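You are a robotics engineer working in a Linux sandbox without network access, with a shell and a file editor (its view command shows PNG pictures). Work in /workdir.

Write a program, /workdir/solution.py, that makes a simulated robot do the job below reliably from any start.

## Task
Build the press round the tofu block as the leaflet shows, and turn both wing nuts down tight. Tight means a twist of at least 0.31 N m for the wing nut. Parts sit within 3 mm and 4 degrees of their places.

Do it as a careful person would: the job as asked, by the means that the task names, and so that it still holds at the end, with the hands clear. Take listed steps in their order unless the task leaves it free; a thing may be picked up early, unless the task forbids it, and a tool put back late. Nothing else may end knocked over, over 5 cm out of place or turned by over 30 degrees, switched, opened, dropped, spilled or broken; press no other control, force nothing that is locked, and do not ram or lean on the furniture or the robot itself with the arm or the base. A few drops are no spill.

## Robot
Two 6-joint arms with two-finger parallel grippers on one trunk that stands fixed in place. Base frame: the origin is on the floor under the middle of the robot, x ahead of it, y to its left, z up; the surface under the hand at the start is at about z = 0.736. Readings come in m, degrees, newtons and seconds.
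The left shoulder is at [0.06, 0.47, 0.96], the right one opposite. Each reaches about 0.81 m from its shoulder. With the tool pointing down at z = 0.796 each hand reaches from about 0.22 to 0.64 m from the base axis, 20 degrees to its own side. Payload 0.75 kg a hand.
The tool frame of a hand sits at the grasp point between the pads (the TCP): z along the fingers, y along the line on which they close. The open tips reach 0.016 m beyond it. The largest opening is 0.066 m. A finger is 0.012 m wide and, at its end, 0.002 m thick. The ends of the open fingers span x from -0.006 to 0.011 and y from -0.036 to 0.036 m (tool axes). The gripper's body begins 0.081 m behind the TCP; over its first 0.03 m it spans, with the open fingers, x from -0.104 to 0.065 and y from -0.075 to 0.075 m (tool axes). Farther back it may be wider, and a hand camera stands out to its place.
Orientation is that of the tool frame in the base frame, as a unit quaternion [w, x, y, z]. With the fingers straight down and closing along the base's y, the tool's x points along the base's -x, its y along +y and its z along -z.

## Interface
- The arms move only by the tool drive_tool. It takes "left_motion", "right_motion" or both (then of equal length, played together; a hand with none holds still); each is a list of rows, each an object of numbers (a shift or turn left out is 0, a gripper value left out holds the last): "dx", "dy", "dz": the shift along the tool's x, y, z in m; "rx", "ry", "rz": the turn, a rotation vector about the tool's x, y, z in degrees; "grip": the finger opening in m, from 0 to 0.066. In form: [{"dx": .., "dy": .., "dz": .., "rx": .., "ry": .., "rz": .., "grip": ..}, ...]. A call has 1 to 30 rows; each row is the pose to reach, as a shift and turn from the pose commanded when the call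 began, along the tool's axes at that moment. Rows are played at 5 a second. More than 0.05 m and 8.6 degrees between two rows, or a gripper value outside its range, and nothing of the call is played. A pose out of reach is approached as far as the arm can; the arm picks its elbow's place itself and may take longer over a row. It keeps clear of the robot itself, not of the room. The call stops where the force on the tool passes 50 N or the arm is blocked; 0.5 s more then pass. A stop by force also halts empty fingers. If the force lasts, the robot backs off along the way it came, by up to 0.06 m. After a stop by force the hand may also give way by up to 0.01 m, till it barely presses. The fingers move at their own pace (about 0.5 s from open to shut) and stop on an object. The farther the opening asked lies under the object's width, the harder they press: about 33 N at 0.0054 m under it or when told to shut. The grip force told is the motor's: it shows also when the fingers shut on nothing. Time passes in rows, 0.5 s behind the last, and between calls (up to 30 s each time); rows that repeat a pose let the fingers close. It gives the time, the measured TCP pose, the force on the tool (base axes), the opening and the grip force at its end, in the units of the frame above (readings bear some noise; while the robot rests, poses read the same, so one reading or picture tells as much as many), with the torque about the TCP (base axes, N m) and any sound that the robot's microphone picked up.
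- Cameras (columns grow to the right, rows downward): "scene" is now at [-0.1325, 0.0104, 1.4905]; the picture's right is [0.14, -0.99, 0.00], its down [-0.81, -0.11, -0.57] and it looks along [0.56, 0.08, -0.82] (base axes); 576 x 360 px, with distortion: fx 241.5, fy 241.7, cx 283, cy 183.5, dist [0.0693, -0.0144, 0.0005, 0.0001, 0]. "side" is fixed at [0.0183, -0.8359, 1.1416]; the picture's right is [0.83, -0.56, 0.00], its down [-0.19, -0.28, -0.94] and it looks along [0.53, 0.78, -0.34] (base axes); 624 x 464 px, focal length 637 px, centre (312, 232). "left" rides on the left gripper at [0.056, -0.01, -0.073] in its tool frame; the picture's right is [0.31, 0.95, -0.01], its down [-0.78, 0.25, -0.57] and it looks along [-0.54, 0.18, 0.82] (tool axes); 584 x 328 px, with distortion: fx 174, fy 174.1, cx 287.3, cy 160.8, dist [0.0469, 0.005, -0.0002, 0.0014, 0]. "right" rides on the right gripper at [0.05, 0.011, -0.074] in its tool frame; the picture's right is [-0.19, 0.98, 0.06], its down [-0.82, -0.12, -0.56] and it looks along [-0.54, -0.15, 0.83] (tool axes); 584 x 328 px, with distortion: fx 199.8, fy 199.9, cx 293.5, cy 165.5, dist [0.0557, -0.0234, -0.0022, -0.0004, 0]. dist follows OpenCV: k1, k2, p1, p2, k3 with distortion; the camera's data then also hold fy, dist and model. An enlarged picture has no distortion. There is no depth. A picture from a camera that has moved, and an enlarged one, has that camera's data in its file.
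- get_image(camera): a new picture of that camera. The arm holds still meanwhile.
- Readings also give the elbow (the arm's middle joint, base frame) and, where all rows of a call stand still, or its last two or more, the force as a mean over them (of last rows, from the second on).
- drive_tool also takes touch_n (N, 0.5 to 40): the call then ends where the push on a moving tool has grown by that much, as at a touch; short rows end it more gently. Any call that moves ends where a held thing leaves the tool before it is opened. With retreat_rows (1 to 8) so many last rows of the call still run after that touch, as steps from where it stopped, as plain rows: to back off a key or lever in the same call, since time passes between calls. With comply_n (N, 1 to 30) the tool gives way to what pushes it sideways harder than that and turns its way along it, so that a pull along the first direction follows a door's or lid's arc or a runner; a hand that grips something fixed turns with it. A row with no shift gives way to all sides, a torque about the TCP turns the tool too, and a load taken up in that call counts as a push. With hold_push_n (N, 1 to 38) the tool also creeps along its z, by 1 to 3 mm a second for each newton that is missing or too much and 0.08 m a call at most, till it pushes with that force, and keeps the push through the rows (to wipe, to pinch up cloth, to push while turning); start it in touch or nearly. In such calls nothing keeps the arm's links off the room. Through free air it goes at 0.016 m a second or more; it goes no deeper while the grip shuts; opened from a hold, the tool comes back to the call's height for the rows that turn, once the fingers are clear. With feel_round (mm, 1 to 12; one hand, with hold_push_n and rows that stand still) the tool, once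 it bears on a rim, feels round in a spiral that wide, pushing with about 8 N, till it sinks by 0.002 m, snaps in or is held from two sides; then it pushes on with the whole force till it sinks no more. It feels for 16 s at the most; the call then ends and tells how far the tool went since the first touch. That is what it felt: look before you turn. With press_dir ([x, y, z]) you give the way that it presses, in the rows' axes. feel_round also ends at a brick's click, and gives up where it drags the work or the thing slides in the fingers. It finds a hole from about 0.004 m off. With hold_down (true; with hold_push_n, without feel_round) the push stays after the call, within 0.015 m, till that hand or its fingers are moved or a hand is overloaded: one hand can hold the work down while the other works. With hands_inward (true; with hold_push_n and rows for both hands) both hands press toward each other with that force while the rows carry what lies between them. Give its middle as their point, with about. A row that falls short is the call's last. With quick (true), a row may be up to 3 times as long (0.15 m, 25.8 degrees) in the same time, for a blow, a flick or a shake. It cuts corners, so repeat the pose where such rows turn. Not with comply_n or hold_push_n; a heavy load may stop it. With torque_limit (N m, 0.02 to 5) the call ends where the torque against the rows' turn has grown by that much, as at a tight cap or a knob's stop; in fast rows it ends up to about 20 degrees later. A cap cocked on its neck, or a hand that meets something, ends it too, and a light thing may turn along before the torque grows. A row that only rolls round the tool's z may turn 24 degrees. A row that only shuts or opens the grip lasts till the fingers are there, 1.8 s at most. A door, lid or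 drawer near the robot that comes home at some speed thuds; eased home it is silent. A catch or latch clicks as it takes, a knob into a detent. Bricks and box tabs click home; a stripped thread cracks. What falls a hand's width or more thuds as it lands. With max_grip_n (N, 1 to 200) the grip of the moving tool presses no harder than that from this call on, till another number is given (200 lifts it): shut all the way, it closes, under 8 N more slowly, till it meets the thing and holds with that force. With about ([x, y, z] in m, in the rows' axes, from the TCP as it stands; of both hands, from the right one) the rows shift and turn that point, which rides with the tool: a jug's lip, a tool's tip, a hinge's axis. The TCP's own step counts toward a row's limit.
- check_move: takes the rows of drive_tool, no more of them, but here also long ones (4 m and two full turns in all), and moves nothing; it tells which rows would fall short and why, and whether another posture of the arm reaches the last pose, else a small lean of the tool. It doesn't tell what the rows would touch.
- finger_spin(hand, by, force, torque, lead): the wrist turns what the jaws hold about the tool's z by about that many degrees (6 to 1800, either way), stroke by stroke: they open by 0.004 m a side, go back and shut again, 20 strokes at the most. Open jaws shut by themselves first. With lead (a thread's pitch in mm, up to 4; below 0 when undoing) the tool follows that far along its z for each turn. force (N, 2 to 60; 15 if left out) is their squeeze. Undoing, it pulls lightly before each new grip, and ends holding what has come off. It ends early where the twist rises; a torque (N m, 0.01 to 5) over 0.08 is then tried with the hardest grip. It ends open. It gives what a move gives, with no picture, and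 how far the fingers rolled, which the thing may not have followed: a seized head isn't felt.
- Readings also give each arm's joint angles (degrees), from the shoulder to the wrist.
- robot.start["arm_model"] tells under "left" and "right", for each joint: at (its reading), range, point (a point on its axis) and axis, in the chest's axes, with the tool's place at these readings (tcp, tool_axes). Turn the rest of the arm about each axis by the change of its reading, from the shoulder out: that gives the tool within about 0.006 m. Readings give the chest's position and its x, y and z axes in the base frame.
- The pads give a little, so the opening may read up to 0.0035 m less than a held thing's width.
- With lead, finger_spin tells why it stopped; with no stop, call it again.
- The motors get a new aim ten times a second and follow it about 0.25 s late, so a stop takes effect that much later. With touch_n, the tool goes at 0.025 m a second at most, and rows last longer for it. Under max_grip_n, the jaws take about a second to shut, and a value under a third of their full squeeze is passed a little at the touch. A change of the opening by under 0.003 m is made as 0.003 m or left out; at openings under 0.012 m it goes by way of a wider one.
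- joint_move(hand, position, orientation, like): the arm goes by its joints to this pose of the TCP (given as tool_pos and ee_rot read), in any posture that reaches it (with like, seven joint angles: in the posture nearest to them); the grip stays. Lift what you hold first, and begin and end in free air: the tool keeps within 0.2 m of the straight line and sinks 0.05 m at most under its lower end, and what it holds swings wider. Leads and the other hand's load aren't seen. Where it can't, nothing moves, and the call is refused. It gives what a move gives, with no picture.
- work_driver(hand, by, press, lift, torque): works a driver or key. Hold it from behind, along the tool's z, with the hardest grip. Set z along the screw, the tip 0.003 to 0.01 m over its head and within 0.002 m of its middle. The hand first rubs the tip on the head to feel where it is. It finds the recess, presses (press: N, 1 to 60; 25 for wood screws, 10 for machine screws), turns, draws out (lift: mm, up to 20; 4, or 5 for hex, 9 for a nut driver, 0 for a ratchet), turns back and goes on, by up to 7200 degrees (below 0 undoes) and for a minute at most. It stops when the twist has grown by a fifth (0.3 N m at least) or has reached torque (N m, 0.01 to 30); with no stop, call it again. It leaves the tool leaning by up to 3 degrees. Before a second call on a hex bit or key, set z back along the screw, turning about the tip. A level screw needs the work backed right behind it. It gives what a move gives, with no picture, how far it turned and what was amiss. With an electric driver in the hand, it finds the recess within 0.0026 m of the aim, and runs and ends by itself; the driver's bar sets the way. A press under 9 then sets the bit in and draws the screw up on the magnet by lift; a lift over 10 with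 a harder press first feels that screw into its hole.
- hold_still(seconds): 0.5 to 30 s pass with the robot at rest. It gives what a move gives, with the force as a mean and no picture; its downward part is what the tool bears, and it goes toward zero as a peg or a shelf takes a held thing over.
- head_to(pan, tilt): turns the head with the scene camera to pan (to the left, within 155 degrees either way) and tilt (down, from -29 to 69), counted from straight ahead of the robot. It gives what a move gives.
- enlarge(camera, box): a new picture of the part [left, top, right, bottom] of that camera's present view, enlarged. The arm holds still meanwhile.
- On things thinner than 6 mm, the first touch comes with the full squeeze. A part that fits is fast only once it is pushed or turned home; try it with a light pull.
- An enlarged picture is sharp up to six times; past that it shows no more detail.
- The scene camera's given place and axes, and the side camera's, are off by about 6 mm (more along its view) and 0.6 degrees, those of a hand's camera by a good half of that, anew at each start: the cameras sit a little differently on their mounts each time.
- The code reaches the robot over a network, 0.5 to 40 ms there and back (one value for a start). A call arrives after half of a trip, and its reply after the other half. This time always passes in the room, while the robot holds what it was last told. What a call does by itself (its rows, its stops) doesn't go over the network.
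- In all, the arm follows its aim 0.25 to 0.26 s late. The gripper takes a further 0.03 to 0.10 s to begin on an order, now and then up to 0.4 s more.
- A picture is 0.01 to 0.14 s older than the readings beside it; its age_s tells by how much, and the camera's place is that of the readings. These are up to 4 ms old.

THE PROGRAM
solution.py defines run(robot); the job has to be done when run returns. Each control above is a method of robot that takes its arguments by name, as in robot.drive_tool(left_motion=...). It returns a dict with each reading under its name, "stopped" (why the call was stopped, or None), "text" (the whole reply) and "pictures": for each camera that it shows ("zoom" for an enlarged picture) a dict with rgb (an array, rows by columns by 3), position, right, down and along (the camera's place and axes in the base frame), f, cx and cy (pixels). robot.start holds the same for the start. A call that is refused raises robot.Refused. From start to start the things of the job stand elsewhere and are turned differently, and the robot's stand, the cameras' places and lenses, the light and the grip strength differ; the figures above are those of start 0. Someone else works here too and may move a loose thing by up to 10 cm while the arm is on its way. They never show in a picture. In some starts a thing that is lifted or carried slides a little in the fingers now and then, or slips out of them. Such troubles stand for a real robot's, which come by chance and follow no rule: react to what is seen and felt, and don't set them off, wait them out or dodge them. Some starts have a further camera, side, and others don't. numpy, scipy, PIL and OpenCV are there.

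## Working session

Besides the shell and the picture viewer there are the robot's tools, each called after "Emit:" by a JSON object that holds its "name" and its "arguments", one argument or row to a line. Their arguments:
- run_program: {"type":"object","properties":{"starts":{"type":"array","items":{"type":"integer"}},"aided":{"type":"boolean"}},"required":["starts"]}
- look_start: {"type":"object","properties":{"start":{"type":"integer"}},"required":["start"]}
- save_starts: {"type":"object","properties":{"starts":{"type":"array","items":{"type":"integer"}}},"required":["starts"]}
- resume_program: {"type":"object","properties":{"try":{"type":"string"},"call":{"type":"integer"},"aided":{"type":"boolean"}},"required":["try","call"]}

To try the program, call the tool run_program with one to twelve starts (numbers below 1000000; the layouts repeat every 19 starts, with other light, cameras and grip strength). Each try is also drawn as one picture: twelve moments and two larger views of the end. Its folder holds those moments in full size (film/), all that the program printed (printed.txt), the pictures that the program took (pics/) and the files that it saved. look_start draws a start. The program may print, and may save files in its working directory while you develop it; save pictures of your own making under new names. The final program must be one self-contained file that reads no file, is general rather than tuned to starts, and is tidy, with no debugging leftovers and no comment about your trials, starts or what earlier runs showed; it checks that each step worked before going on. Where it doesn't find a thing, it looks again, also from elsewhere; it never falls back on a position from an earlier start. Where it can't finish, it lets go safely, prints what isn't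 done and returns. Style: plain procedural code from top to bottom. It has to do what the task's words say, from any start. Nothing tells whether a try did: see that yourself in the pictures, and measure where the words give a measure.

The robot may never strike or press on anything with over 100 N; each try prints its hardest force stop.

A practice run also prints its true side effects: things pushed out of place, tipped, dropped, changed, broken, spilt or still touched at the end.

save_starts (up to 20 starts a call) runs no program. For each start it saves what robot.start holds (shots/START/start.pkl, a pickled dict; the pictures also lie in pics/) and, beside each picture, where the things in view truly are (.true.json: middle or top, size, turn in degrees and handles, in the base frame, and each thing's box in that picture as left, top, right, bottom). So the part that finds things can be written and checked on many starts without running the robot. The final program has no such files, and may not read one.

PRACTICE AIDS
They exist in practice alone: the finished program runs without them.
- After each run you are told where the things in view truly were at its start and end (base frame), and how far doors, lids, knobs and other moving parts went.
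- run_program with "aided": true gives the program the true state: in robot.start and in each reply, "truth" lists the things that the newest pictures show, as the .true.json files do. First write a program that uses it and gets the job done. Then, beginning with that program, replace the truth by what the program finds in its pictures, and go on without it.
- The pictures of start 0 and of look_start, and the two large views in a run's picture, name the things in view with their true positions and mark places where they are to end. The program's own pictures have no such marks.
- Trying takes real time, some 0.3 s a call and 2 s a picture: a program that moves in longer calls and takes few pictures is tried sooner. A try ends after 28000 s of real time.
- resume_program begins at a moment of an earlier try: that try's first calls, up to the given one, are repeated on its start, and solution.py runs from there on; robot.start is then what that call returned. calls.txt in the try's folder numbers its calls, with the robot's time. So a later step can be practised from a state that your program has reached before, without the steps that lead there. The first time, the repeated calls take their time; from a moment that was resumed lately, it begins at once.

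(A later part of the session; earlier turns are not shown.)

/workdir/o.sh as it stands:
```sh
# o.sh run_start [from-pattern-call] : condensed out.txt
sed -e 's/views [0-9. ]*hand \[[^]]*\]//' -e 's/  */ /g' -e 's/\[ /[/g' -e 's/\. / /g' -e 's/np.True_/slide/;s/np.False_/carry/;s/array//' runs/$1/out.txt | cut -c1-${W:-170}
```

Emit:
{"name": "run_program", "arguments": {
  "starts": [1,2,3,4,5,6],
  "aided": true
}}

```text
start 1: the program ran to its end; ended at 821 s after 497 calls; force stops 0; side effects: none; picture: runs/023_start1/film.png
truly, at the start (base frame, m): press base middle [0.482, -0.063, 0.823], turned -101.0 degrees; tofu block middle [0.67, -0.082, 0.774], turned 102.0 degrees; narrow side board middle [0.451, 0.187, 0.759], turned -87.0 degrees; narrow side board middle [0.527, 0.252, 0.759], turned -100.0 degrees; wide end board middle [0.526, -0.24, 0.77], turned 2.0 degrees; wide end board middle [0.466, -0.296, 0.77], turned -13.0 degrees; wide side board middle [0.583, 0.189, 0.77], turned -97.0 degrees; wide side board middle [0.638, 0.149, 0.77], turned -90.0 degrees; narrow end board middle [0.516, -0.34, 0.759], turned 10.0 degrees; narrow end board middle [0.614, -0.387, 0.759], turned -6.0 degrees; pressing plate middle [0.646, -0.292, 0.766], turned -105.0 degrees; cross bar middle [0.721, 0.155, 0.758], turned -95.0 degrees; press collar middle [0.642, 0.281, 0.753], turned -95.0 degrees; press collar middle [0.728, 0.327, 0.753], turned -49.0 degrees; wing nut middle [0.702, -0.362, 0.759], turned -64.0 degrees; wing nut middle [0.614, -0.439, 0.759], turned -96.0 degrees
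truly, at the end (base frame, m): press base middle [0.342, -0.035, 0.823], turned -91.0 degrees; tofu block middle [0.342, -0.033, 0.798], turned 89.0 degrees; narrow side board middle [0.305, -0.035, 0.783], turned -91.0 degrees; narrow side board middle [0.38, -0.036, 0.783], turned -91.0 degrees; wide end board middle [0.341, -0.108, 0.794], turned 179.0 degrees; wide end board middle [0.344, 0.037, 0.793], turned 179.0 degrees; wide side board middle [0.38, -0.035, 0.815], turned -91.0 degrees; wide side board middle [0.305, -0.034, 0.815], turned -91.0 degrees; narrow end board middle [0.344, 0.038, 0.826], turned 179.0 degrees; narrow end board middle [0.341, -0.107, 0.826], turned 179.0 degrees; pressing plate middle [0.342, -0.035, 0.838], turned -91.0 degrees; cross bar middle [0.721, 0.155, 0.758], turned -95.0 degrees; press collar middle [0.642, 0.281, 0.753], turned -95.0 degrees; press collar middle [0.728, 0.327, 0.753], turned -49.0 degrees; wing nut middle [0.702, -0.362, 0.759], turned -64.0 degrees; wing nut middle [0.566, -0.508, 0.759], turned -95.0 degrees
EXC Failed('a step failed five times')
built 10 real 724 troubles 6

start 2: the program ran to its end; ended at 2037 s after 1390 calls; force stops 0; side effects: none; picture: runs/023_start2/film.png
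truly, at the start (base frame, m): press base middle [0.456, -0.023, 0.799], turned -90.0 degrees; tofu block middle [0.61, -0.089, 0.756], turned 83.0 degrees; narrow side board middle [0.397, 0.241, 0.743], turned -80.0 degrees; narrow side board middle [0.499, 0.255, 0.743], turned -100.0 degrees; wide end board middle [0.379, -0.238, 0.752], turned -19.0 degrees; wide end board middle [0.491, -0.262, 0.752], turned 12.0 degrees; wide side board middle [0.57, 0.228, 0.752], turned -77.0 degrees; wide side board middle [0.633, 0.193, 0.752], turned -93.0 degrees; narrow end board middle [0.497, -0.348, 0.743], turned -9.0 degrees; narrow end board middle [0.37, -0.39, 0.743], turned 21.0 degrees; pressing plate middle [0.618, -0.271, 0.749], turned -92.0 degrees; cross bar middle [0.667, 0.14, 0.742], turned -96.0 degrees; press collar middle [0.486, 0.398, 0.738], turned -73.0 degrees; press collar middle [0.675, 0.36, 0.738], turned -86.0 degrees; wing nut middle [0.47, -0.447, 0.743], turned -65.0 degrees; wing nut middle [0.753, -0.348, 0.743], turned -31.0 degrees
truly, at the end (base frame, m): press base middle [0.348, -0.027, 0.799], turned -91.0 degrees; tofu block middle [0.347, -0.028, 0.777], turned 89.0 degrees; narrow side board middle [0.382, -0.029, 0.764], turned -91.0 degrees; narrow side board middle [0.314, -0.028, 0.764], turned -91.0 degrees; wide end board middle [0.349, 0.037, 0.773], turned 179.0 degrees; wide end board middle [0.347, -0.092, 0.773], turned -1.0 degrees; wide side board middle [0.315, -0.027, 0.793], turned -91.0 degrees; wide side board middle [0.382, -0.028, 0.793], turned -91.0 degrees; narrow end board middle [0.349, 0.037, 0.802], turned -1.0 degrees; narrow end board middle [0.347, -0.092, 0.802], turned -1.0 degrees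; pressing plate middle [0.347, -0.028, 0.812], turned -91.0 degrees; cross bar middle [0.348, -0.026, 0.837], turned -91.0 degrees; press collar middle [0.349, 0.072, 0.849], turned -85.0 degrees; press collar middle [0.346, -0.126, 0.852], turned -136.0 degrees; wing nut middle [0.346, -0.126, 0.867], turned 29.0 degrees; wing nut middle [0.35, 0.072, 0.864], turned -131.0 degrees
EXC Failed('a step failed five times')
built 14 real 2179 troubles 5

start 3: the program ran to its end; ended at 725 s after 420 calls; force stops 0; side effects: tp low side is still touched; picture: runs/023_start3/film.png
truly, at the start (base frame, m): press base middle [0.497, 0.027, 0.818], turned -94.0 degrees; tofu block middle [0.661, 0.044, 0.772], turned -98.0 degrees; narrow side board middle [0.38, 0.29, 0.758], turned -133.0 degrees; narrow side board middle [0.496, 0.261, 0.758], turned -65.0 degrees; wide end board middle [0.472, -0.18, 0.768], turned 16.0 degrees; wide end board middle [0.542, -0.22, 0.768], turned 3.0 degrees; wide side board middle [0.551, 0.288, 0.768], turned -78.0 degrees; wide side board middle [0.598, 0.251, 0.768], turned -86.0 degrees; narrow end board middle [0.521, -0.27, 0.758], turned 18.0 degrees; narrow end board middle [0.445, -0.324, 0.758], turned -7.0 degrees; pressing plate middle [0.708, -0.195, 0.765], turned -100.0 degrees; cross bar middle [0.687, 0.328, 0.757], turned -98.0 degrees; press collar middle [0.531, 0.491, 0.753], turned -78.0 degrees; press collar middle [0.447, 0.453, 0.753], turned -108.0 degrees; wing nut middle [0.562, -0.353, 0.758], turned -30.0 degrees; wing nut middle [0.69, -0.345, 0.758], turned -39.0 degrees
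truly, at the end (base frame, m): press base middle [0.355, -0.032, 0.818], turned -89.0 degrees; tofu block middle [0.355, -0.031, 0.795], turned -89.0 degrees; narrow side board middle [0.311, -0.03, 0.776], turned -86.0 degrees; narrow side board middle [0.394, -0.036, 0.78], turned -92.0 degrees; wide end board middle [0.472, -0.18, 0.768], turned 16.0 degrees; wide end board middle [0.356, -0.102, 0.792], turned 176.0 degrees; wide side board middle [0.551, 0.288, 0.768], turned -78.0 degrees; wide side board middle [0.598, 0.251, 0.768], turned -86.0 degrees; narrow end board middle [0.521, -0.27, 0.758], turned 18.0 degrees; narrow end board middle [0.445, -0.324, 0.758], turned -7.0 degrees; pressing plate middle [0.708, -0.195, 0.765], turned -100.0 degrees; cross bar middle [0.687, 0.328, 0.757], turned -98.0 degrees; press collar middle [0.531, 0.491, 0.753], turned -78.0 degrees; press collar middle [0.447, 0.453, 0.753], turned -108.0 degrees; wing nut middle [0.562, -0.353, 0.758], turned -30.0 degrees; wing nut middle [0.69, -0.345, 0.758], turned -39.0 degrees
EXC Failed('a step failed five times')
built 4 real 578 troubles 6

start 4: the program ran to its end; ended at 2258 s after 1540 calls; force stops 0; side effects: none; picture: runs/023_start4/film.png
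truly, at the start (base frame, m): press base middle [0.491, -0.061, 0.813], turned -93.0 degrees; tofu block middle [0.642, -0.031, 0.765], turned 88.0 degrees; narrow side board middle [0.466, 0.24, 0.751], turned -112.0 degrees; narrow side board middle [0.513, 0.21, 0.751], turned -95.0 degrees; wide end board middle [0.564, -0.236, 0.761], turned 4.0 degrees; wide end board middle [0.568, -0.28, 0.761], turned 6.0 degrees; wide side board middle [0.568, 0.262, 0.761], turned -84.0 degrees; wide side board middle [0.631, 0.193, 0.761], turned -78.0 degrees; narrow end board middle [0.552, -0.323, 0.751], turned -2.0 degrees; narrow end board middle [0.489, -0.383, 0.751], turned -48.0 degrees; pressing plate middle [0.737, -0.262, 0.758], turned -89.0 degrees; cross bar middle [0.687, 0.246, 0.75], turned -89.0 degrees; press collar middle [0.643, 0.395, 0.745], turned -65.0 degrees; press collar middle [0.485, 0.42, 0.745], turned -80.0 degrees; wing nut middle [0.57, -0.411, 0.751], turned -38.0 degrees; wing nut middle [0.671, -0.285, 0.751], turned -39.0 degrees
truly, at the end (base frame, m): press base middle [0.358, -0.027, 0.813], turned -93.0 degrees; tofu block middle [0.356, -0.029, 0.789], turned 88.0 degrees; narrow side board middle [0.321, -0.027, 0.774], turned -92.0 degrees; narrow side board middle [0.395, -0.03, 0.774], turned -92.0 degrees; wide end board middle [0.361, 0.042, 0.784], turned -2.0 degrees; wide end board middle [0.355, -0.099, 0.784], turned 178.0 degrees; wide side board middle [0.321, -0.027, 0.805], turned -92.0 degrees; wide side board middle [0.395, -0.03, 0.805], turned -92.0 degrees; narrow end board middle [0.361, 0.042, 0.816], turned -2.0 degrees; narrow end board middle [0.355, -0.1, 0.816], turned 178.0 degrees; pressing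 plate middle [0.357, -0.031, 0.828], turned -92.0 degrees; cross bar middle [0.357, -0.027, 0.858], turned -93.0 degrees; press collar middle [0.353, -0.136, 0.866], turned -63.0 degrees; press collar middle [0.346, 0.004, 0.874], turned 0.0 degrees; wing nut middle [0.353, -0.136, 0.882], turned 69.0 degrees; wing nut middle [0.363, 0.081, 0.891], turned 10.0 degrees
EXC Failed('a step failed five times')
built 15 real 2330 troubles 10

start 5: the program ran to its end; ended at 898 s after 568 calls; force stops 0; side effects: none; picture: runs/023_start5/film.png
truly, at the start (base frame, m): press base middle [0.457, -0.027, 0.807], turned -102.0 degrees; tofu block middle [0.629, -0.054, 0.761], turned 79.0 degrees; narrow side board middle [0.449, 0.251, 0.748], turned -90.0 degrees; narrow side board middle [0.5, 0.235, 0.748], turned -97.0 degrees; wide end board middle [0.418, -0.238, 0.758], turned 8.0 degrees; wide end board middle [0.562, -0.21, 0.758], turned 35.0 degrees; wide side board middle [0.564, 0.235, 0.758], turned -93.0 degrees; wide side board middle [0.617, 0.264, 0.758], turned -96.0 degrees; narrow end board middle [0.62, -0.274, 0.748], turned 52.0 degrees; narrow end board middle [0.435, -0.309, 0.748], turned -41.0 degrees; pressing plate middle [0.719, -0.206, 0.755], turned -66.0 degrees; cross bar middle [0.676, 0.197, 0.747], turned -92.0 degrees; press collar middle [0.629, 0.376, 0.742], turned -103.0 degrees; press collar middle [0.526, 0.378, 0.742], turned -56.0 degrees; wing nut middle [0.55, -0.43, 0.748], turned -32.0 degrees; wing nut middle [0.763, -0.367, 0.748], turned -60.0 degrees
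truly, at the end (base frame, m): press base middle [0.35, -0.034, 0.807], turned -91.0 degrees; tofu block middle [0.35, -0.034, 0.784], turned 90.0 degrees; narrow side board middle [0.314, -0.035, 0.77], turned 89.0 degrees; narrow side board middle [0.385, -0.035, 0.77], turned -91.0 degrees; wide end board middle [0.351, 0.033, 0.78], turned -1.0 degrees; wide end board middle [0.349, -0.103, 0.78], turned 179.0 degrees; wide side board middle [0.314, -0.035, 0.8], turned 89.0 degrees; wide side board middle [0.385, -0.036, 0.8], turned -91.0 degrees; narrow end board middle [0.349, -0.103, 0.81], turned 179.0 degrees; narrow end board middle [0.35, 0.032, 0.81], turned -1.0 degrees; pressing plate middle [0.719, -0.206, 0.755], turned -66.0 degrees; cross bar middle [0.676, 0.197, 0.747], turned -92.0 degrees; press collar middle [0.629, 0.376, 0.742], turned -103.0 degrees; press collar middle [0.526, 0.378, 0.742], turned -56.0 degrees; wing nut middle [0.55, -0.43, 0.748], turned -32.0 degrees; wing nut middle [0.763, -0.367, 0.748], turned -60.0 degrees
EXC Failed('a step failed five times')
built 9 real 757 troubles 5

start 6: the program ran to its end; ended at 608 s after 380 calls; force stops 0; side effects: none; picture: runs/023_start6/film.png
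truly, at the start (base frame, m): press base middle [0.492, -0.068, 0.813], turned -80.0 degrees; tofu block middle [0.644, -0.077, 0.768], turned 92.0 degrees; narrow side board middle [0.442, 0.191, 0.754], turned -94.0 degrees; narrow side board middle [0.483, 0.218, 0.754], turned -99.0 degrees; wide end board middle [0.514, -0.218, 0.764], turned 3.0 degrees; wide end board middle [0.474, -0.263, 0.764], turned -23.0 degrees; wide side board middle [0.57, 0.241, 0.764], turned -98.0 degrees; wide side board middle [0.63, 0.201, 0.764], turned -87.0 degrees; narrow end board middle [0.511, -0.34, 0.754], turned -13.0 degrees; narrow end board middle [0.5, -0.404, 0.754], turned -3.0 degrees; pressing plate middle [0.638, -0.274, 0.761], turned -71.0 degrees; cross bar middle [0.699, 0.21, 0.753], turned -80.0 degrees; press collar middle [0.499, 0.366, 0.749], turned -82.0 degrees; press collar middle [0.57, 0.376, 0.749], turned -82.0 degrees; wing nut middle [0.647, -0.468, 0.754], turned -97.0 degrees; wing nut middle [0.575, -0.435, 0.754], turned -98.0 degrees
truly, at the end (base frame, m): press base middle [0.35, -0.034, 0.813], turned -91.0 degrees; tofu block middle [0.346, -0.033, 0.79], turned 89.0 degrees; narrow side board middle [0.385, -0.036, 0.776], turned -91.0 degrees; narrow side board middle [0.315, -0.034, 0.776], turned -91.0 degrees; wide end board middle [0.351, 0.032, 0.786], turned -1.0 degrees; wide end board middle [0.349, -0.102, 0.786], turned -2.0 degrees; wide side board middle [0.593, 0.237, 0.75], turned -99.0 degrees; wide side board middle [0.385, -0.036, 0.806], turned -91.0 degrees; narrow end board middle [0.511, -0.34, 0.754], turned -13.0 degrees; narrow end board middle [0.5, -0.404, 0.754], turned -3.0 degrees; pressing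 plate middle [0.638, -0.274, 0.761], turned -71.0 degrees; cross bar middle [0.699, 0.21, 0.753], turned -80.0 degrees; press collar middle [0.499, 0.366, 0.749], turned -82.0 degrees; press collar middle [0.57, 0.376, 0.749], turned -82.0 degrees; wing nut middle [0.647, -0.468, 0.754], turned -97.0 degrees; wing nut middle [0.575, -0.435, 0.754], turned -98.0 degrees
EXC Failed('a step failed five times')
built 6 real 517 troubles 7
```

```bash
cd /workdir; for s in 1 5 6; do echo == $s; W=150 ./o.sh 023_start$s | grep -v " grip \|checkpoint\|centre\|sink\|opened\|TRUE\|INSPECT" | grep -B2 -A1 "Trouble\|ADJUST" | head -24; done
```

```text
== 1
PLAN wide side 1.7 left at [22 0 32.] tilt -34 lean -7 w13 o39 
 [305] look wide side m 0.96/207 moved [0.1 0.2 0 0 0 -0 ]
Trouble: the fingers did not get round the wide side.
 review dish 0.92 [5.9 -14 0.4]
--
 [478] look plate m 0.96/223 moved [0.3 0.2 2.1 0.8 -0.1 -0.2]
 PLACED plate [-0.2 0.2 -0.3 0.4 0 -0.3]
Trouble: no hand can take the bar where it is.
 review nut 0.00 [0 0 0.] LOST
 search nut [('0.98', ([577., -511., 736.])), ('0.98', array([577., -511., 736.]))]
Trouble: no hand can take the bar where it is.
 review
Trouble: no hand can take the bar where it is.
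 review
Trouble: no hand can take the bar where it is.
 review
Trouble: no hand can take the bar where it is.
Traceback (most recent call last):
== 5
 [152] look narrow side m 0.92/139 moved [1 -5.4 -0.2 0.1 -1 0.3]
 PLACED narrow side [0.1 -5.6 -0.2 0.2 -0.9 -0.2]
ADJUST narrow side 0.8 right at [-80 0 13.] tilt 0 lean 0 w11 o19
 [158] look narrow side m 0.95/120 moved [0.1 0.1 0 0 0 -0.1]
--
 PLACED narrow side [0.4 -3.1 0.1 0.1 -0.6 0 ]
 DOUBT narrow side 0.7324500017739377 109
ADJUST narrow side 1.0 left at [80 -0 14.] tilt -0 lean -24 w11 o19
 [236] look narrow side m 0.94/219 moved [-0 -0.1 0 0 0 -0 ]
--
 PLACED narrow side [-1.6 -0.5 0.1 0.8 -0.5 -0.6]
 DOUBT narrow side 0.7361290136590802 109
ADJUST narrow side 0.9 right at [-80 0 14.] tilt -0 lean -12 w11 o19
 [262] look narrow side m 1.00/234 moved [-0 0.3 0 0 0 -0.1]
--
 [548] look narrow end m 0.95/76 moved [0.3 0.4 -0.4 0.5 -0 -0.6]
 PLACED narrow end [-0.5 -1.8 -0.2 -0.9 -0.2 -0.7]
Trouble: no hand can take the plate where it is.
 review
Trouble: no hand can take the plate where it is.
 review
Trouble: no hand can take the plate where it is.
 review
Trouble: no hand can take the plate where it is.
== 6
 pick miss [-0.4 0.4 -0.8 0.1 -0.3 -0.2] opening 3.2 of 2.97
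 [65] STOP drive_tool stopped in row 18 (right hand): the held thing left the tool; the commanded pose is now the measured one
Trouble: stopped in row 18 (right hand): the held thing left the tool; the commanded pose is now the measured one.
 review tofu 0.05 [0 0 0.] LOST dish 0.45 [0 0 0.] LOST
--
 aim (0, 35, 42, 0) 0.0
 [311] STOP drive_tool stopped in row 5 (left hand): the held thing left the tool; the commanded pose is now the measured one
Trouble: stopped in row 5 (left hand): the held thing left the tool; the commanded pose is now the measured one.
The wide side could not be put away: it has left the fingers.
--
 [360] look wide side m 0.98/172 moved [-0.3 0.7 -0.3 -0.2 0.2 0.7]
 PLACED wide side [0.3 -1.3 0.4 0 0 0.3]
Trouble: no hand can take the wide side where it is.
 review
 search wide side [('0.69', ([565., 252., 736.])), ('0.64', array([564., 237., 736.]))]
Trouble: no hand can take the wide side where it is.
 review
 search wide side [('0.69', ([565., 252., 736.])), ('0.64', array([564., 237., 736.]))]
Trouble: no hand can take the wide side where it is.
 review
 search wide side [('0.69', ([565., 252., 736.])), ('0.64', array([564., 237., 736.]))]
Trouble: no hand can take the wide side where it is.
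 review
 search wide side [('0.69', ([565., 252., 736.])), ('0.64', array([564., 237., 736.]))]
```

```bash
cd /workdir; W=130 ./o.sh 023_start2 | awk '/PLAN nut/{f=1} f' | grep -v "centre\|sink\|opened\|TRUE\|INSPECT\|File\|~~\|\^\^" | awk '/screw/{n++; if(n%5!=1 && $8<0.2) next} {print}' | head -120
```

```text
PLAN nut 0.0 right at [0 3 9.] tilt 0 lean 0 w40 o66 
 [690] look nut m 0.92/205 moved [-0 0.1 0 0 0 -0.9]
 pick miss [-0.1 -0.7 0.8 -0 0.3 -0.1] opening 39.4 of 40.38734563768555
 [699] look nut m 0.93/198 moved [0.1 0.4 0.4 1 -1.7 -0 ]
 aim (-103, 0, 128, 0) -1.1047230998720798
 [703] look nut m 0.78/219 moved [0.1 0.1 0.3 0.8 -1.2 0 ]
 [703] look nut m 0.78/219 moved [0 0.1 0.2 1.3 -1.2 -0.2]
 [708] look nut m 0.87/214 moved [-0.1 0 -0.2 0 -0.1 -0.1]
 [708] look nut m 0.87/212 moved [-0.1 0.1 -0.3 0 -0.1 -0.1]
 start 6.286478797159489 0.07961647307929616
 start 5.979945501210171 0.07958704290329766
 start 5.367754538321945 0.11133420967968204
 screw 8 J6 -5.7 lag 0.85 twist 0.085 h 4.15 [0.2 -0.2] 39.4
 screw 48 J6 34.5 lag 0.65 twist 0.080 h 4.26 [0.3 -1.4] 39.4
 screw 88 J6 74.3 lag 0.85 twist 0.111 h 4.15 [0.5 -2.2] 39.4
 screw 128 J6 114.5 lag 0.65 twist 0.110 h 4.42 [0.4 -2.1] 39.4
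 screw 168 J6 154.6 lag 0.55 twist 0.099 h 4.00 [0.6 -1.1] 39.4
 screw 205 J6 11.3 lag 0.18 twist 0.122 h 4.00 [-0.4 0.1] 39.4
 screw 245 J6 51.2 lag 0.28 twist 0.091 h 4.00 [-0.6 0.4] 39.4
 screw 285 J6 90.8 lag 0.68 twist 0.101 h 3.89 [-0.7 0.9] 39.4
 screw 325 J6 131.0 lag 0.48 twist 0.073 h 3.68 [-0.4 1.2] 39.4
 screw 361 J6 167.0 lag 1.00 twist 0.135 h 3.68 [-0 1.2] 39.4
 screw 401 J6 26.4 lag 0.51 twist 0.128 h 3.59 [-0.3 0.1] 39.4
 screw 441 J6 66.1 lag 0.81 twist 0.126 h 3.38 [-0.5 0.3] 39.4
 screw 481 J6 106.2 lag 0.71 twist 0.100 h 3.28 [-0.5 0.5] 39.4
 screw 521 J6 146.2 lag 0.71 twist 0.138 h 3.18 [-0.5 0.7] 39.4
 screw 558 J6 2.7 lag 0.48 twist 0.103 h 3.18 [-0.1 0 ] 39.4
 screw 598 J6 42.5 lag 0.68 twist 0.128 h 3.07 [-0.3 0.2] 39.4
 screw 638 J6 82.4 lag 0.78 twist 0.104 h 3.26 [-0.7 0.6] 39.4
 screw 678 J6 122.6 lag 0.58 twist 0.093 h 3.14 [-0.7 0.9] 39.4
 screw 718 J6 162.4 lag 0.78 twist 0.158 h 2.84 [-0.3 1.4] 39.4
 screw 755 J6 18.8 lag 0.45 twist 0.102 h 2.53 [-0.3 0 ] 39.4
 screw 795 J6 58.5 lag 0.75 twist 0.107 h 2.34 [-0.5 0.1] 39.4
 screw 835 J6 98.4 lag 0.85 twist 0.140 h 2.24 [-0.5 0.5] 39.4
 screw 875 J6 138.6 lag 0.65 twist 0.120 h 2.03 [-0.6 0.8] 39.4
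 screw 912 J6 -4.8 lag 0.29 twist 0.074 h 1.92 [-0.1 0.1] 39.4
 screw 952 J6 34.8 lag 0.69 twist 0.108 h 1.93 [-0.5 -0 ] 39.4
 screw 992 J6 75.1 lag 0.39 twist 0.055 h 1.83 [-0.8 0.1] 39.4
 screw 1032 J6 115.1 lag 0.39 twist 0.096 h 1.73 [-1.1 0.5] 39.4
 screw 1072 J6 154.7 lag 0.79 twist 0.113 h 1.61 [-1 0.9] 39.4
 screw 1109 J6 10.5 lag 0.59 twist 0.124 h 1.51 [-0.5 -0.4] 39.4
 screw 1149 J6 50.8 lag 0.29 twist 0.121 h 1.31 [-1.1 -0.4] 39.4
 screw 1189 J6 90.7 lag 0.39 twist 0.079 h 1.11 [-1.4 -0.2] 39.4
 checkpoint 934
PLAN nut 9.4 right at [0 0 6.] tilt -40 lean -13 w15 o41 (slide, ([-146.3, 6.9, 0 , 0 , 0 , -30 ]))
 [939] look nut m 0.88/169 moved [0.3 -0.2 0 0 0 -0.8]
 pick miss [0.4 -0.6 1.4 0.1 0 -0.1] opening 15.2 of 15.385655481023067
 review
PLAN nut 3.6 right at [0 0 6.] tilt 32 lean -11 w15 o41 (slide, ([-123.1, 398 , 0 , 0 , 0 , -15 ]))
 [955] look nut m 0.82/180 moved [-0 0.1 0 0 0 -0.6]
 [955] look nut m 0.82/180 moved [-0 0.1 0 0 0 -0.6]
 pick miss [0.6 0.6 0.6 0.5 0.3 0.2] opening 15.2 of 15.385655481023067
 review nut 0.96 [-3.8 2.8 -0.9]
PLAN nut 0.4 left at [-0 -3 9.] tilt 0 lean 0 w40 o66 
 [973] look nut m 0.94/227 moved [-0.2 -0.1 0 0 0 -0.3]
 pick miss [-0.8 -0 1.1 -0 0.2 0.2] opening 39.4 of 40.38734563768555
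 [982] look nut m 0.91/217 moved [0.7 -1 0.9 -1.2 1.2 0 ]
 aim (103, 0, 128, 0) -1.2462546140225732
 [987] look nut m 0.92/188 moved [0.3 -0.7 1.3 0.5 -0.2 -0.2]
 [991] look nut m 0.92/189 moved [0.1 -0.4 0.7 0.3 -0.4 -0.2]
 start 9.098126807575268 0.08806008656995012
 start 7.281766861725991 0.0977185482837023
 start 5.51852907069017 0.11448791835719918
 screw 12 J6 -3.6 lag 0.37 twist 0.105 h 4.99 [-0.1 -0.2] 39.4
 screw 52 J6 36.1 lag 0.67 twist 0.119 h 4.80 [-0.9 -1.1] 39.4
 screw 92 J6 76.3 lag 0.47 twist 0.099 h 4.91 [1.5 0.6] 39.4
 screw 132 J6 116.2 lag 0.57 twist 0.120 h 4.71 [2.5 2.4] 39.4
 screw 172 J6 156.3 lag 0.47 twist 0.110 h 4.81 [3.4 4.1] 39.4
 screw 201 J6 4.7 lag 0.22 twist 0.107 h 4.64 [0.2 0.1] 39.4
 screw 241 J6 44.4 lag 0.52 twist 0.104 h 4.51 [0.1 1.4] 39.4
 screw 281 J6 84.5 lag 0.42 twist 0.130 h 4.57 [-0.3 1.8] 39.4
 screw 321 J6 124.4 lag 0.52 twist 0.058 h 4.50 [-1.8 2.6] 39.4
 screw 361 J6 164.6 lag 0.32 twist 0.121 h 5.07 [-1 2.4] 39.4
 screw 396 J6 18.4 lag 0.76 twist 0.118 h 5.19 [-0.9 -0.2] 39.4
 screw 436 J6 58.5 lag 0.66 twist 0.111 h 5.13 [-2.3 0.5] 39.4
 screw 476 J6 98.7 lag 0.46 twist 0.082 h 5.08 [-2.6 1.6] 39.4
 screw 516 J6 138.8 lag 0.36 twist 0.079 h 5.31 [-2.6 3.3] 39.4
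 screw 553 J6 -5.3 lag 0.46 twist 0.074 h 5.32 [-0.2 -0.1] 39.4
 screw 593 J6 34.6 lag 0.56 twist 0.138 h 5.35 [-1.6 -0.1] 39.4
 screw 633 J6 74.8 lag 0.36 twist 0.100 h 5.41 [-2.6 0.6] 39.4
 screw 673 J6 114.4 lag 0.76 twist 0.099 h 5.46 [-2.8 1.9] 39.4
 screw 713 J6 154.8 lag 0.36 twist 0.113 h 5.49 [-2.2 3.3] 39.4
 screw 750 J6 11.1 lag 0.21 twist 0.077 h 5.61 [-0.8 -0.2] 39.4
 screw 790 J6 50.9 lag 0.41 twist 0.128 h 5.66 [-1.9 0.3] 39.4
 screw 830 J6 90.7 lag 0.61 twist 0.111 h 5.73 [-2.3 1.5] 39.4
 screw 870 J6 131.0 lag 0.31 twist 0.074 h 5.78 [-2 2.9] 39.4
 screw 906 J6 167.8 lag 0.20 twist 0.063 h 5.79 [-1.1 3.7] 39.4
 screw 946 J6 27.2 lag 0.37 twist 0.166 h 5.84 [-1.2 0.1] 39.4
 screw 980 J6 61.2 lag 0.37 twist 0.112 h 6.02 [-1.9 0.9] 39.4
 screw 1020 J6 100.9 lag 0.67 twist 0.112 h 6.02 [-2.4 2.2] 39.4
 screw 1060 J6 141.1 lag 0.47 twist 0.103 h 5.88 [-2.5 3.6] 39.4
 screw 1100 J6 0.3 lag 0.45 twist 0.113 h 6.10 [-0.7 -0.1] 39.4
 screw 1140 J6 40.2 lag 0.55 twist 0.123 h 6.08 [-2.3 0.5] 39.4
 screw 1180 J6 80.2 lag 0.55 twist 0.127 h 6.11 [-3.3 2 ] 39.4
 screw 1220 J6 120.3 lag 0.45 twist 0.101 h 6.03 [-3.1 3.6] 39.4
 screw 1260 J6 160.3 lag 0.45 twist 0.098 h 6.08 [-2.1 5.1] 39.4
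 screw 1300 J6 18.7 lag 0.52 twist 0.102 h 6.12 [-1.6 -0 ] 39.4
 screw 1340 J6 58.7 lag 0.52 twist 0.079 h 6.23 [-3.4 1.1] 39.4
 screw 1380 J6 98.7 lag 0.52 twist 0.084 h 6.27 [-4.3 3.1] 39.4
 screw 1420 J6 138.7 lag 0.52 twist 0.117 h 6.27 [-4.2 5.1] 39.4
 screw 1456 J6 -5.4 lag 0.54 twist 0.104 h 6.30 [-0.2 -0.1] 39.4
 screw 1496 J6 34.9 lag 0.24 twist 0.106 h 6.36 [-2.5 0 ] 39.4
 screw 1536 J6 74.5 lag 0.64 twist 0.135 h 6.19 [-3.8 1.4] 39.4
 screw 1576 J6 114.9 lag 0.24 twist 0.082 h 6.23 [-4.1 3.9] 39.4
 screw 1616 J6 154.4 lag 0.74 twist 0.119 h 6.30 [-2.8 5.9] 39.4
 screw 1653 J6 11.0 lag 0.46 twist 0.102 h 6.24 [-1.5 -0 ] 39.4
 screw 1693 J6 51.1 lag 0.36 twist 0.100 h 6.47 [-3.5 1 ] 39.4
 screw 1733 J6 90.7 lag 0.76 twist 0.140 h 6.63 [-4.4 3.1] 39.4
 screw 1773 J6 131.2 lag 0.26 twist 0.123 h 6.66 [-4.2 5.7] 39.4
 screw 1810 J6 167.3 lag 0.70 twist 0.121 h 6.59 [-2.4 7 ] 39.4
 screw 1850 J6 26.4 lag 0.70 twist 0.127 h 6.66 [-2.5 -0.1] 39.4
 screw 1890 J6 66.7 lag 0.40 twist 0.110 h 6.82 [-4.8 1.6] 39.4
 screw 1930 J6 106.7 lag 0.40 twist 0.041 h 6.89 [-5.4 4.4] 39.4
 screw 1970 J6 146.6 lag 0.50 twist 0.102 h 7.00 [-4 6.8] 39.4
 screw 2007 J6 3.1 lag 0.33 twist 0.158 h 7.03 [-1 -0.3] 39.4
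 screw 2047 J6 42.8 lag 0.63 twist 0.135 h 7.06 [-3.5 0.5] 39.4
 screw 2087 J6 82.8 lag 0.63 twist 0.098 h 7.47 [-5.5 2.9] 39.4
 screw 2127 J6 123.0 lag 0.43 twist 0.101 h 7.56 [-5.9 5.7] 39.4
 screw 2167 J6 163.0 lag 0.43 twist 0.078 h 7.56 [-4.9 8.8] 39.4
Trouble: the fingers missed the nut's wings.
```

```bash
cd /workdir && ls && wc -l src/*.py
```

```text
ba.py
build.py
dev.py
devlog.py
ed.py
jd.py
jl.py
m.py
mont.py
o.sh
pics
runs
shots
sim.py
solution.py
src
start0
t1.py
t10.py
t11.py
t12.py
t13.py
t14.py
t15.py
t16.py
t17.py
t2.py
t3.py
t4.py
t5.py
t6.py
t7.py
t8.py
t9.py
   103 src/a_geometry.py
   230 src/b_shapes.py
   287 src/c_vision.py
    74 src/d_search.py
   100 src/e_kinematics.py
   200 src/f_motion.py
   306 src/g_look.py
   250 src/h_plan.py
   136 src/i_steps.py
    63 src/j_base.py
   282 src/k_build.py
    38 src/l_run.py
  2069 total
```

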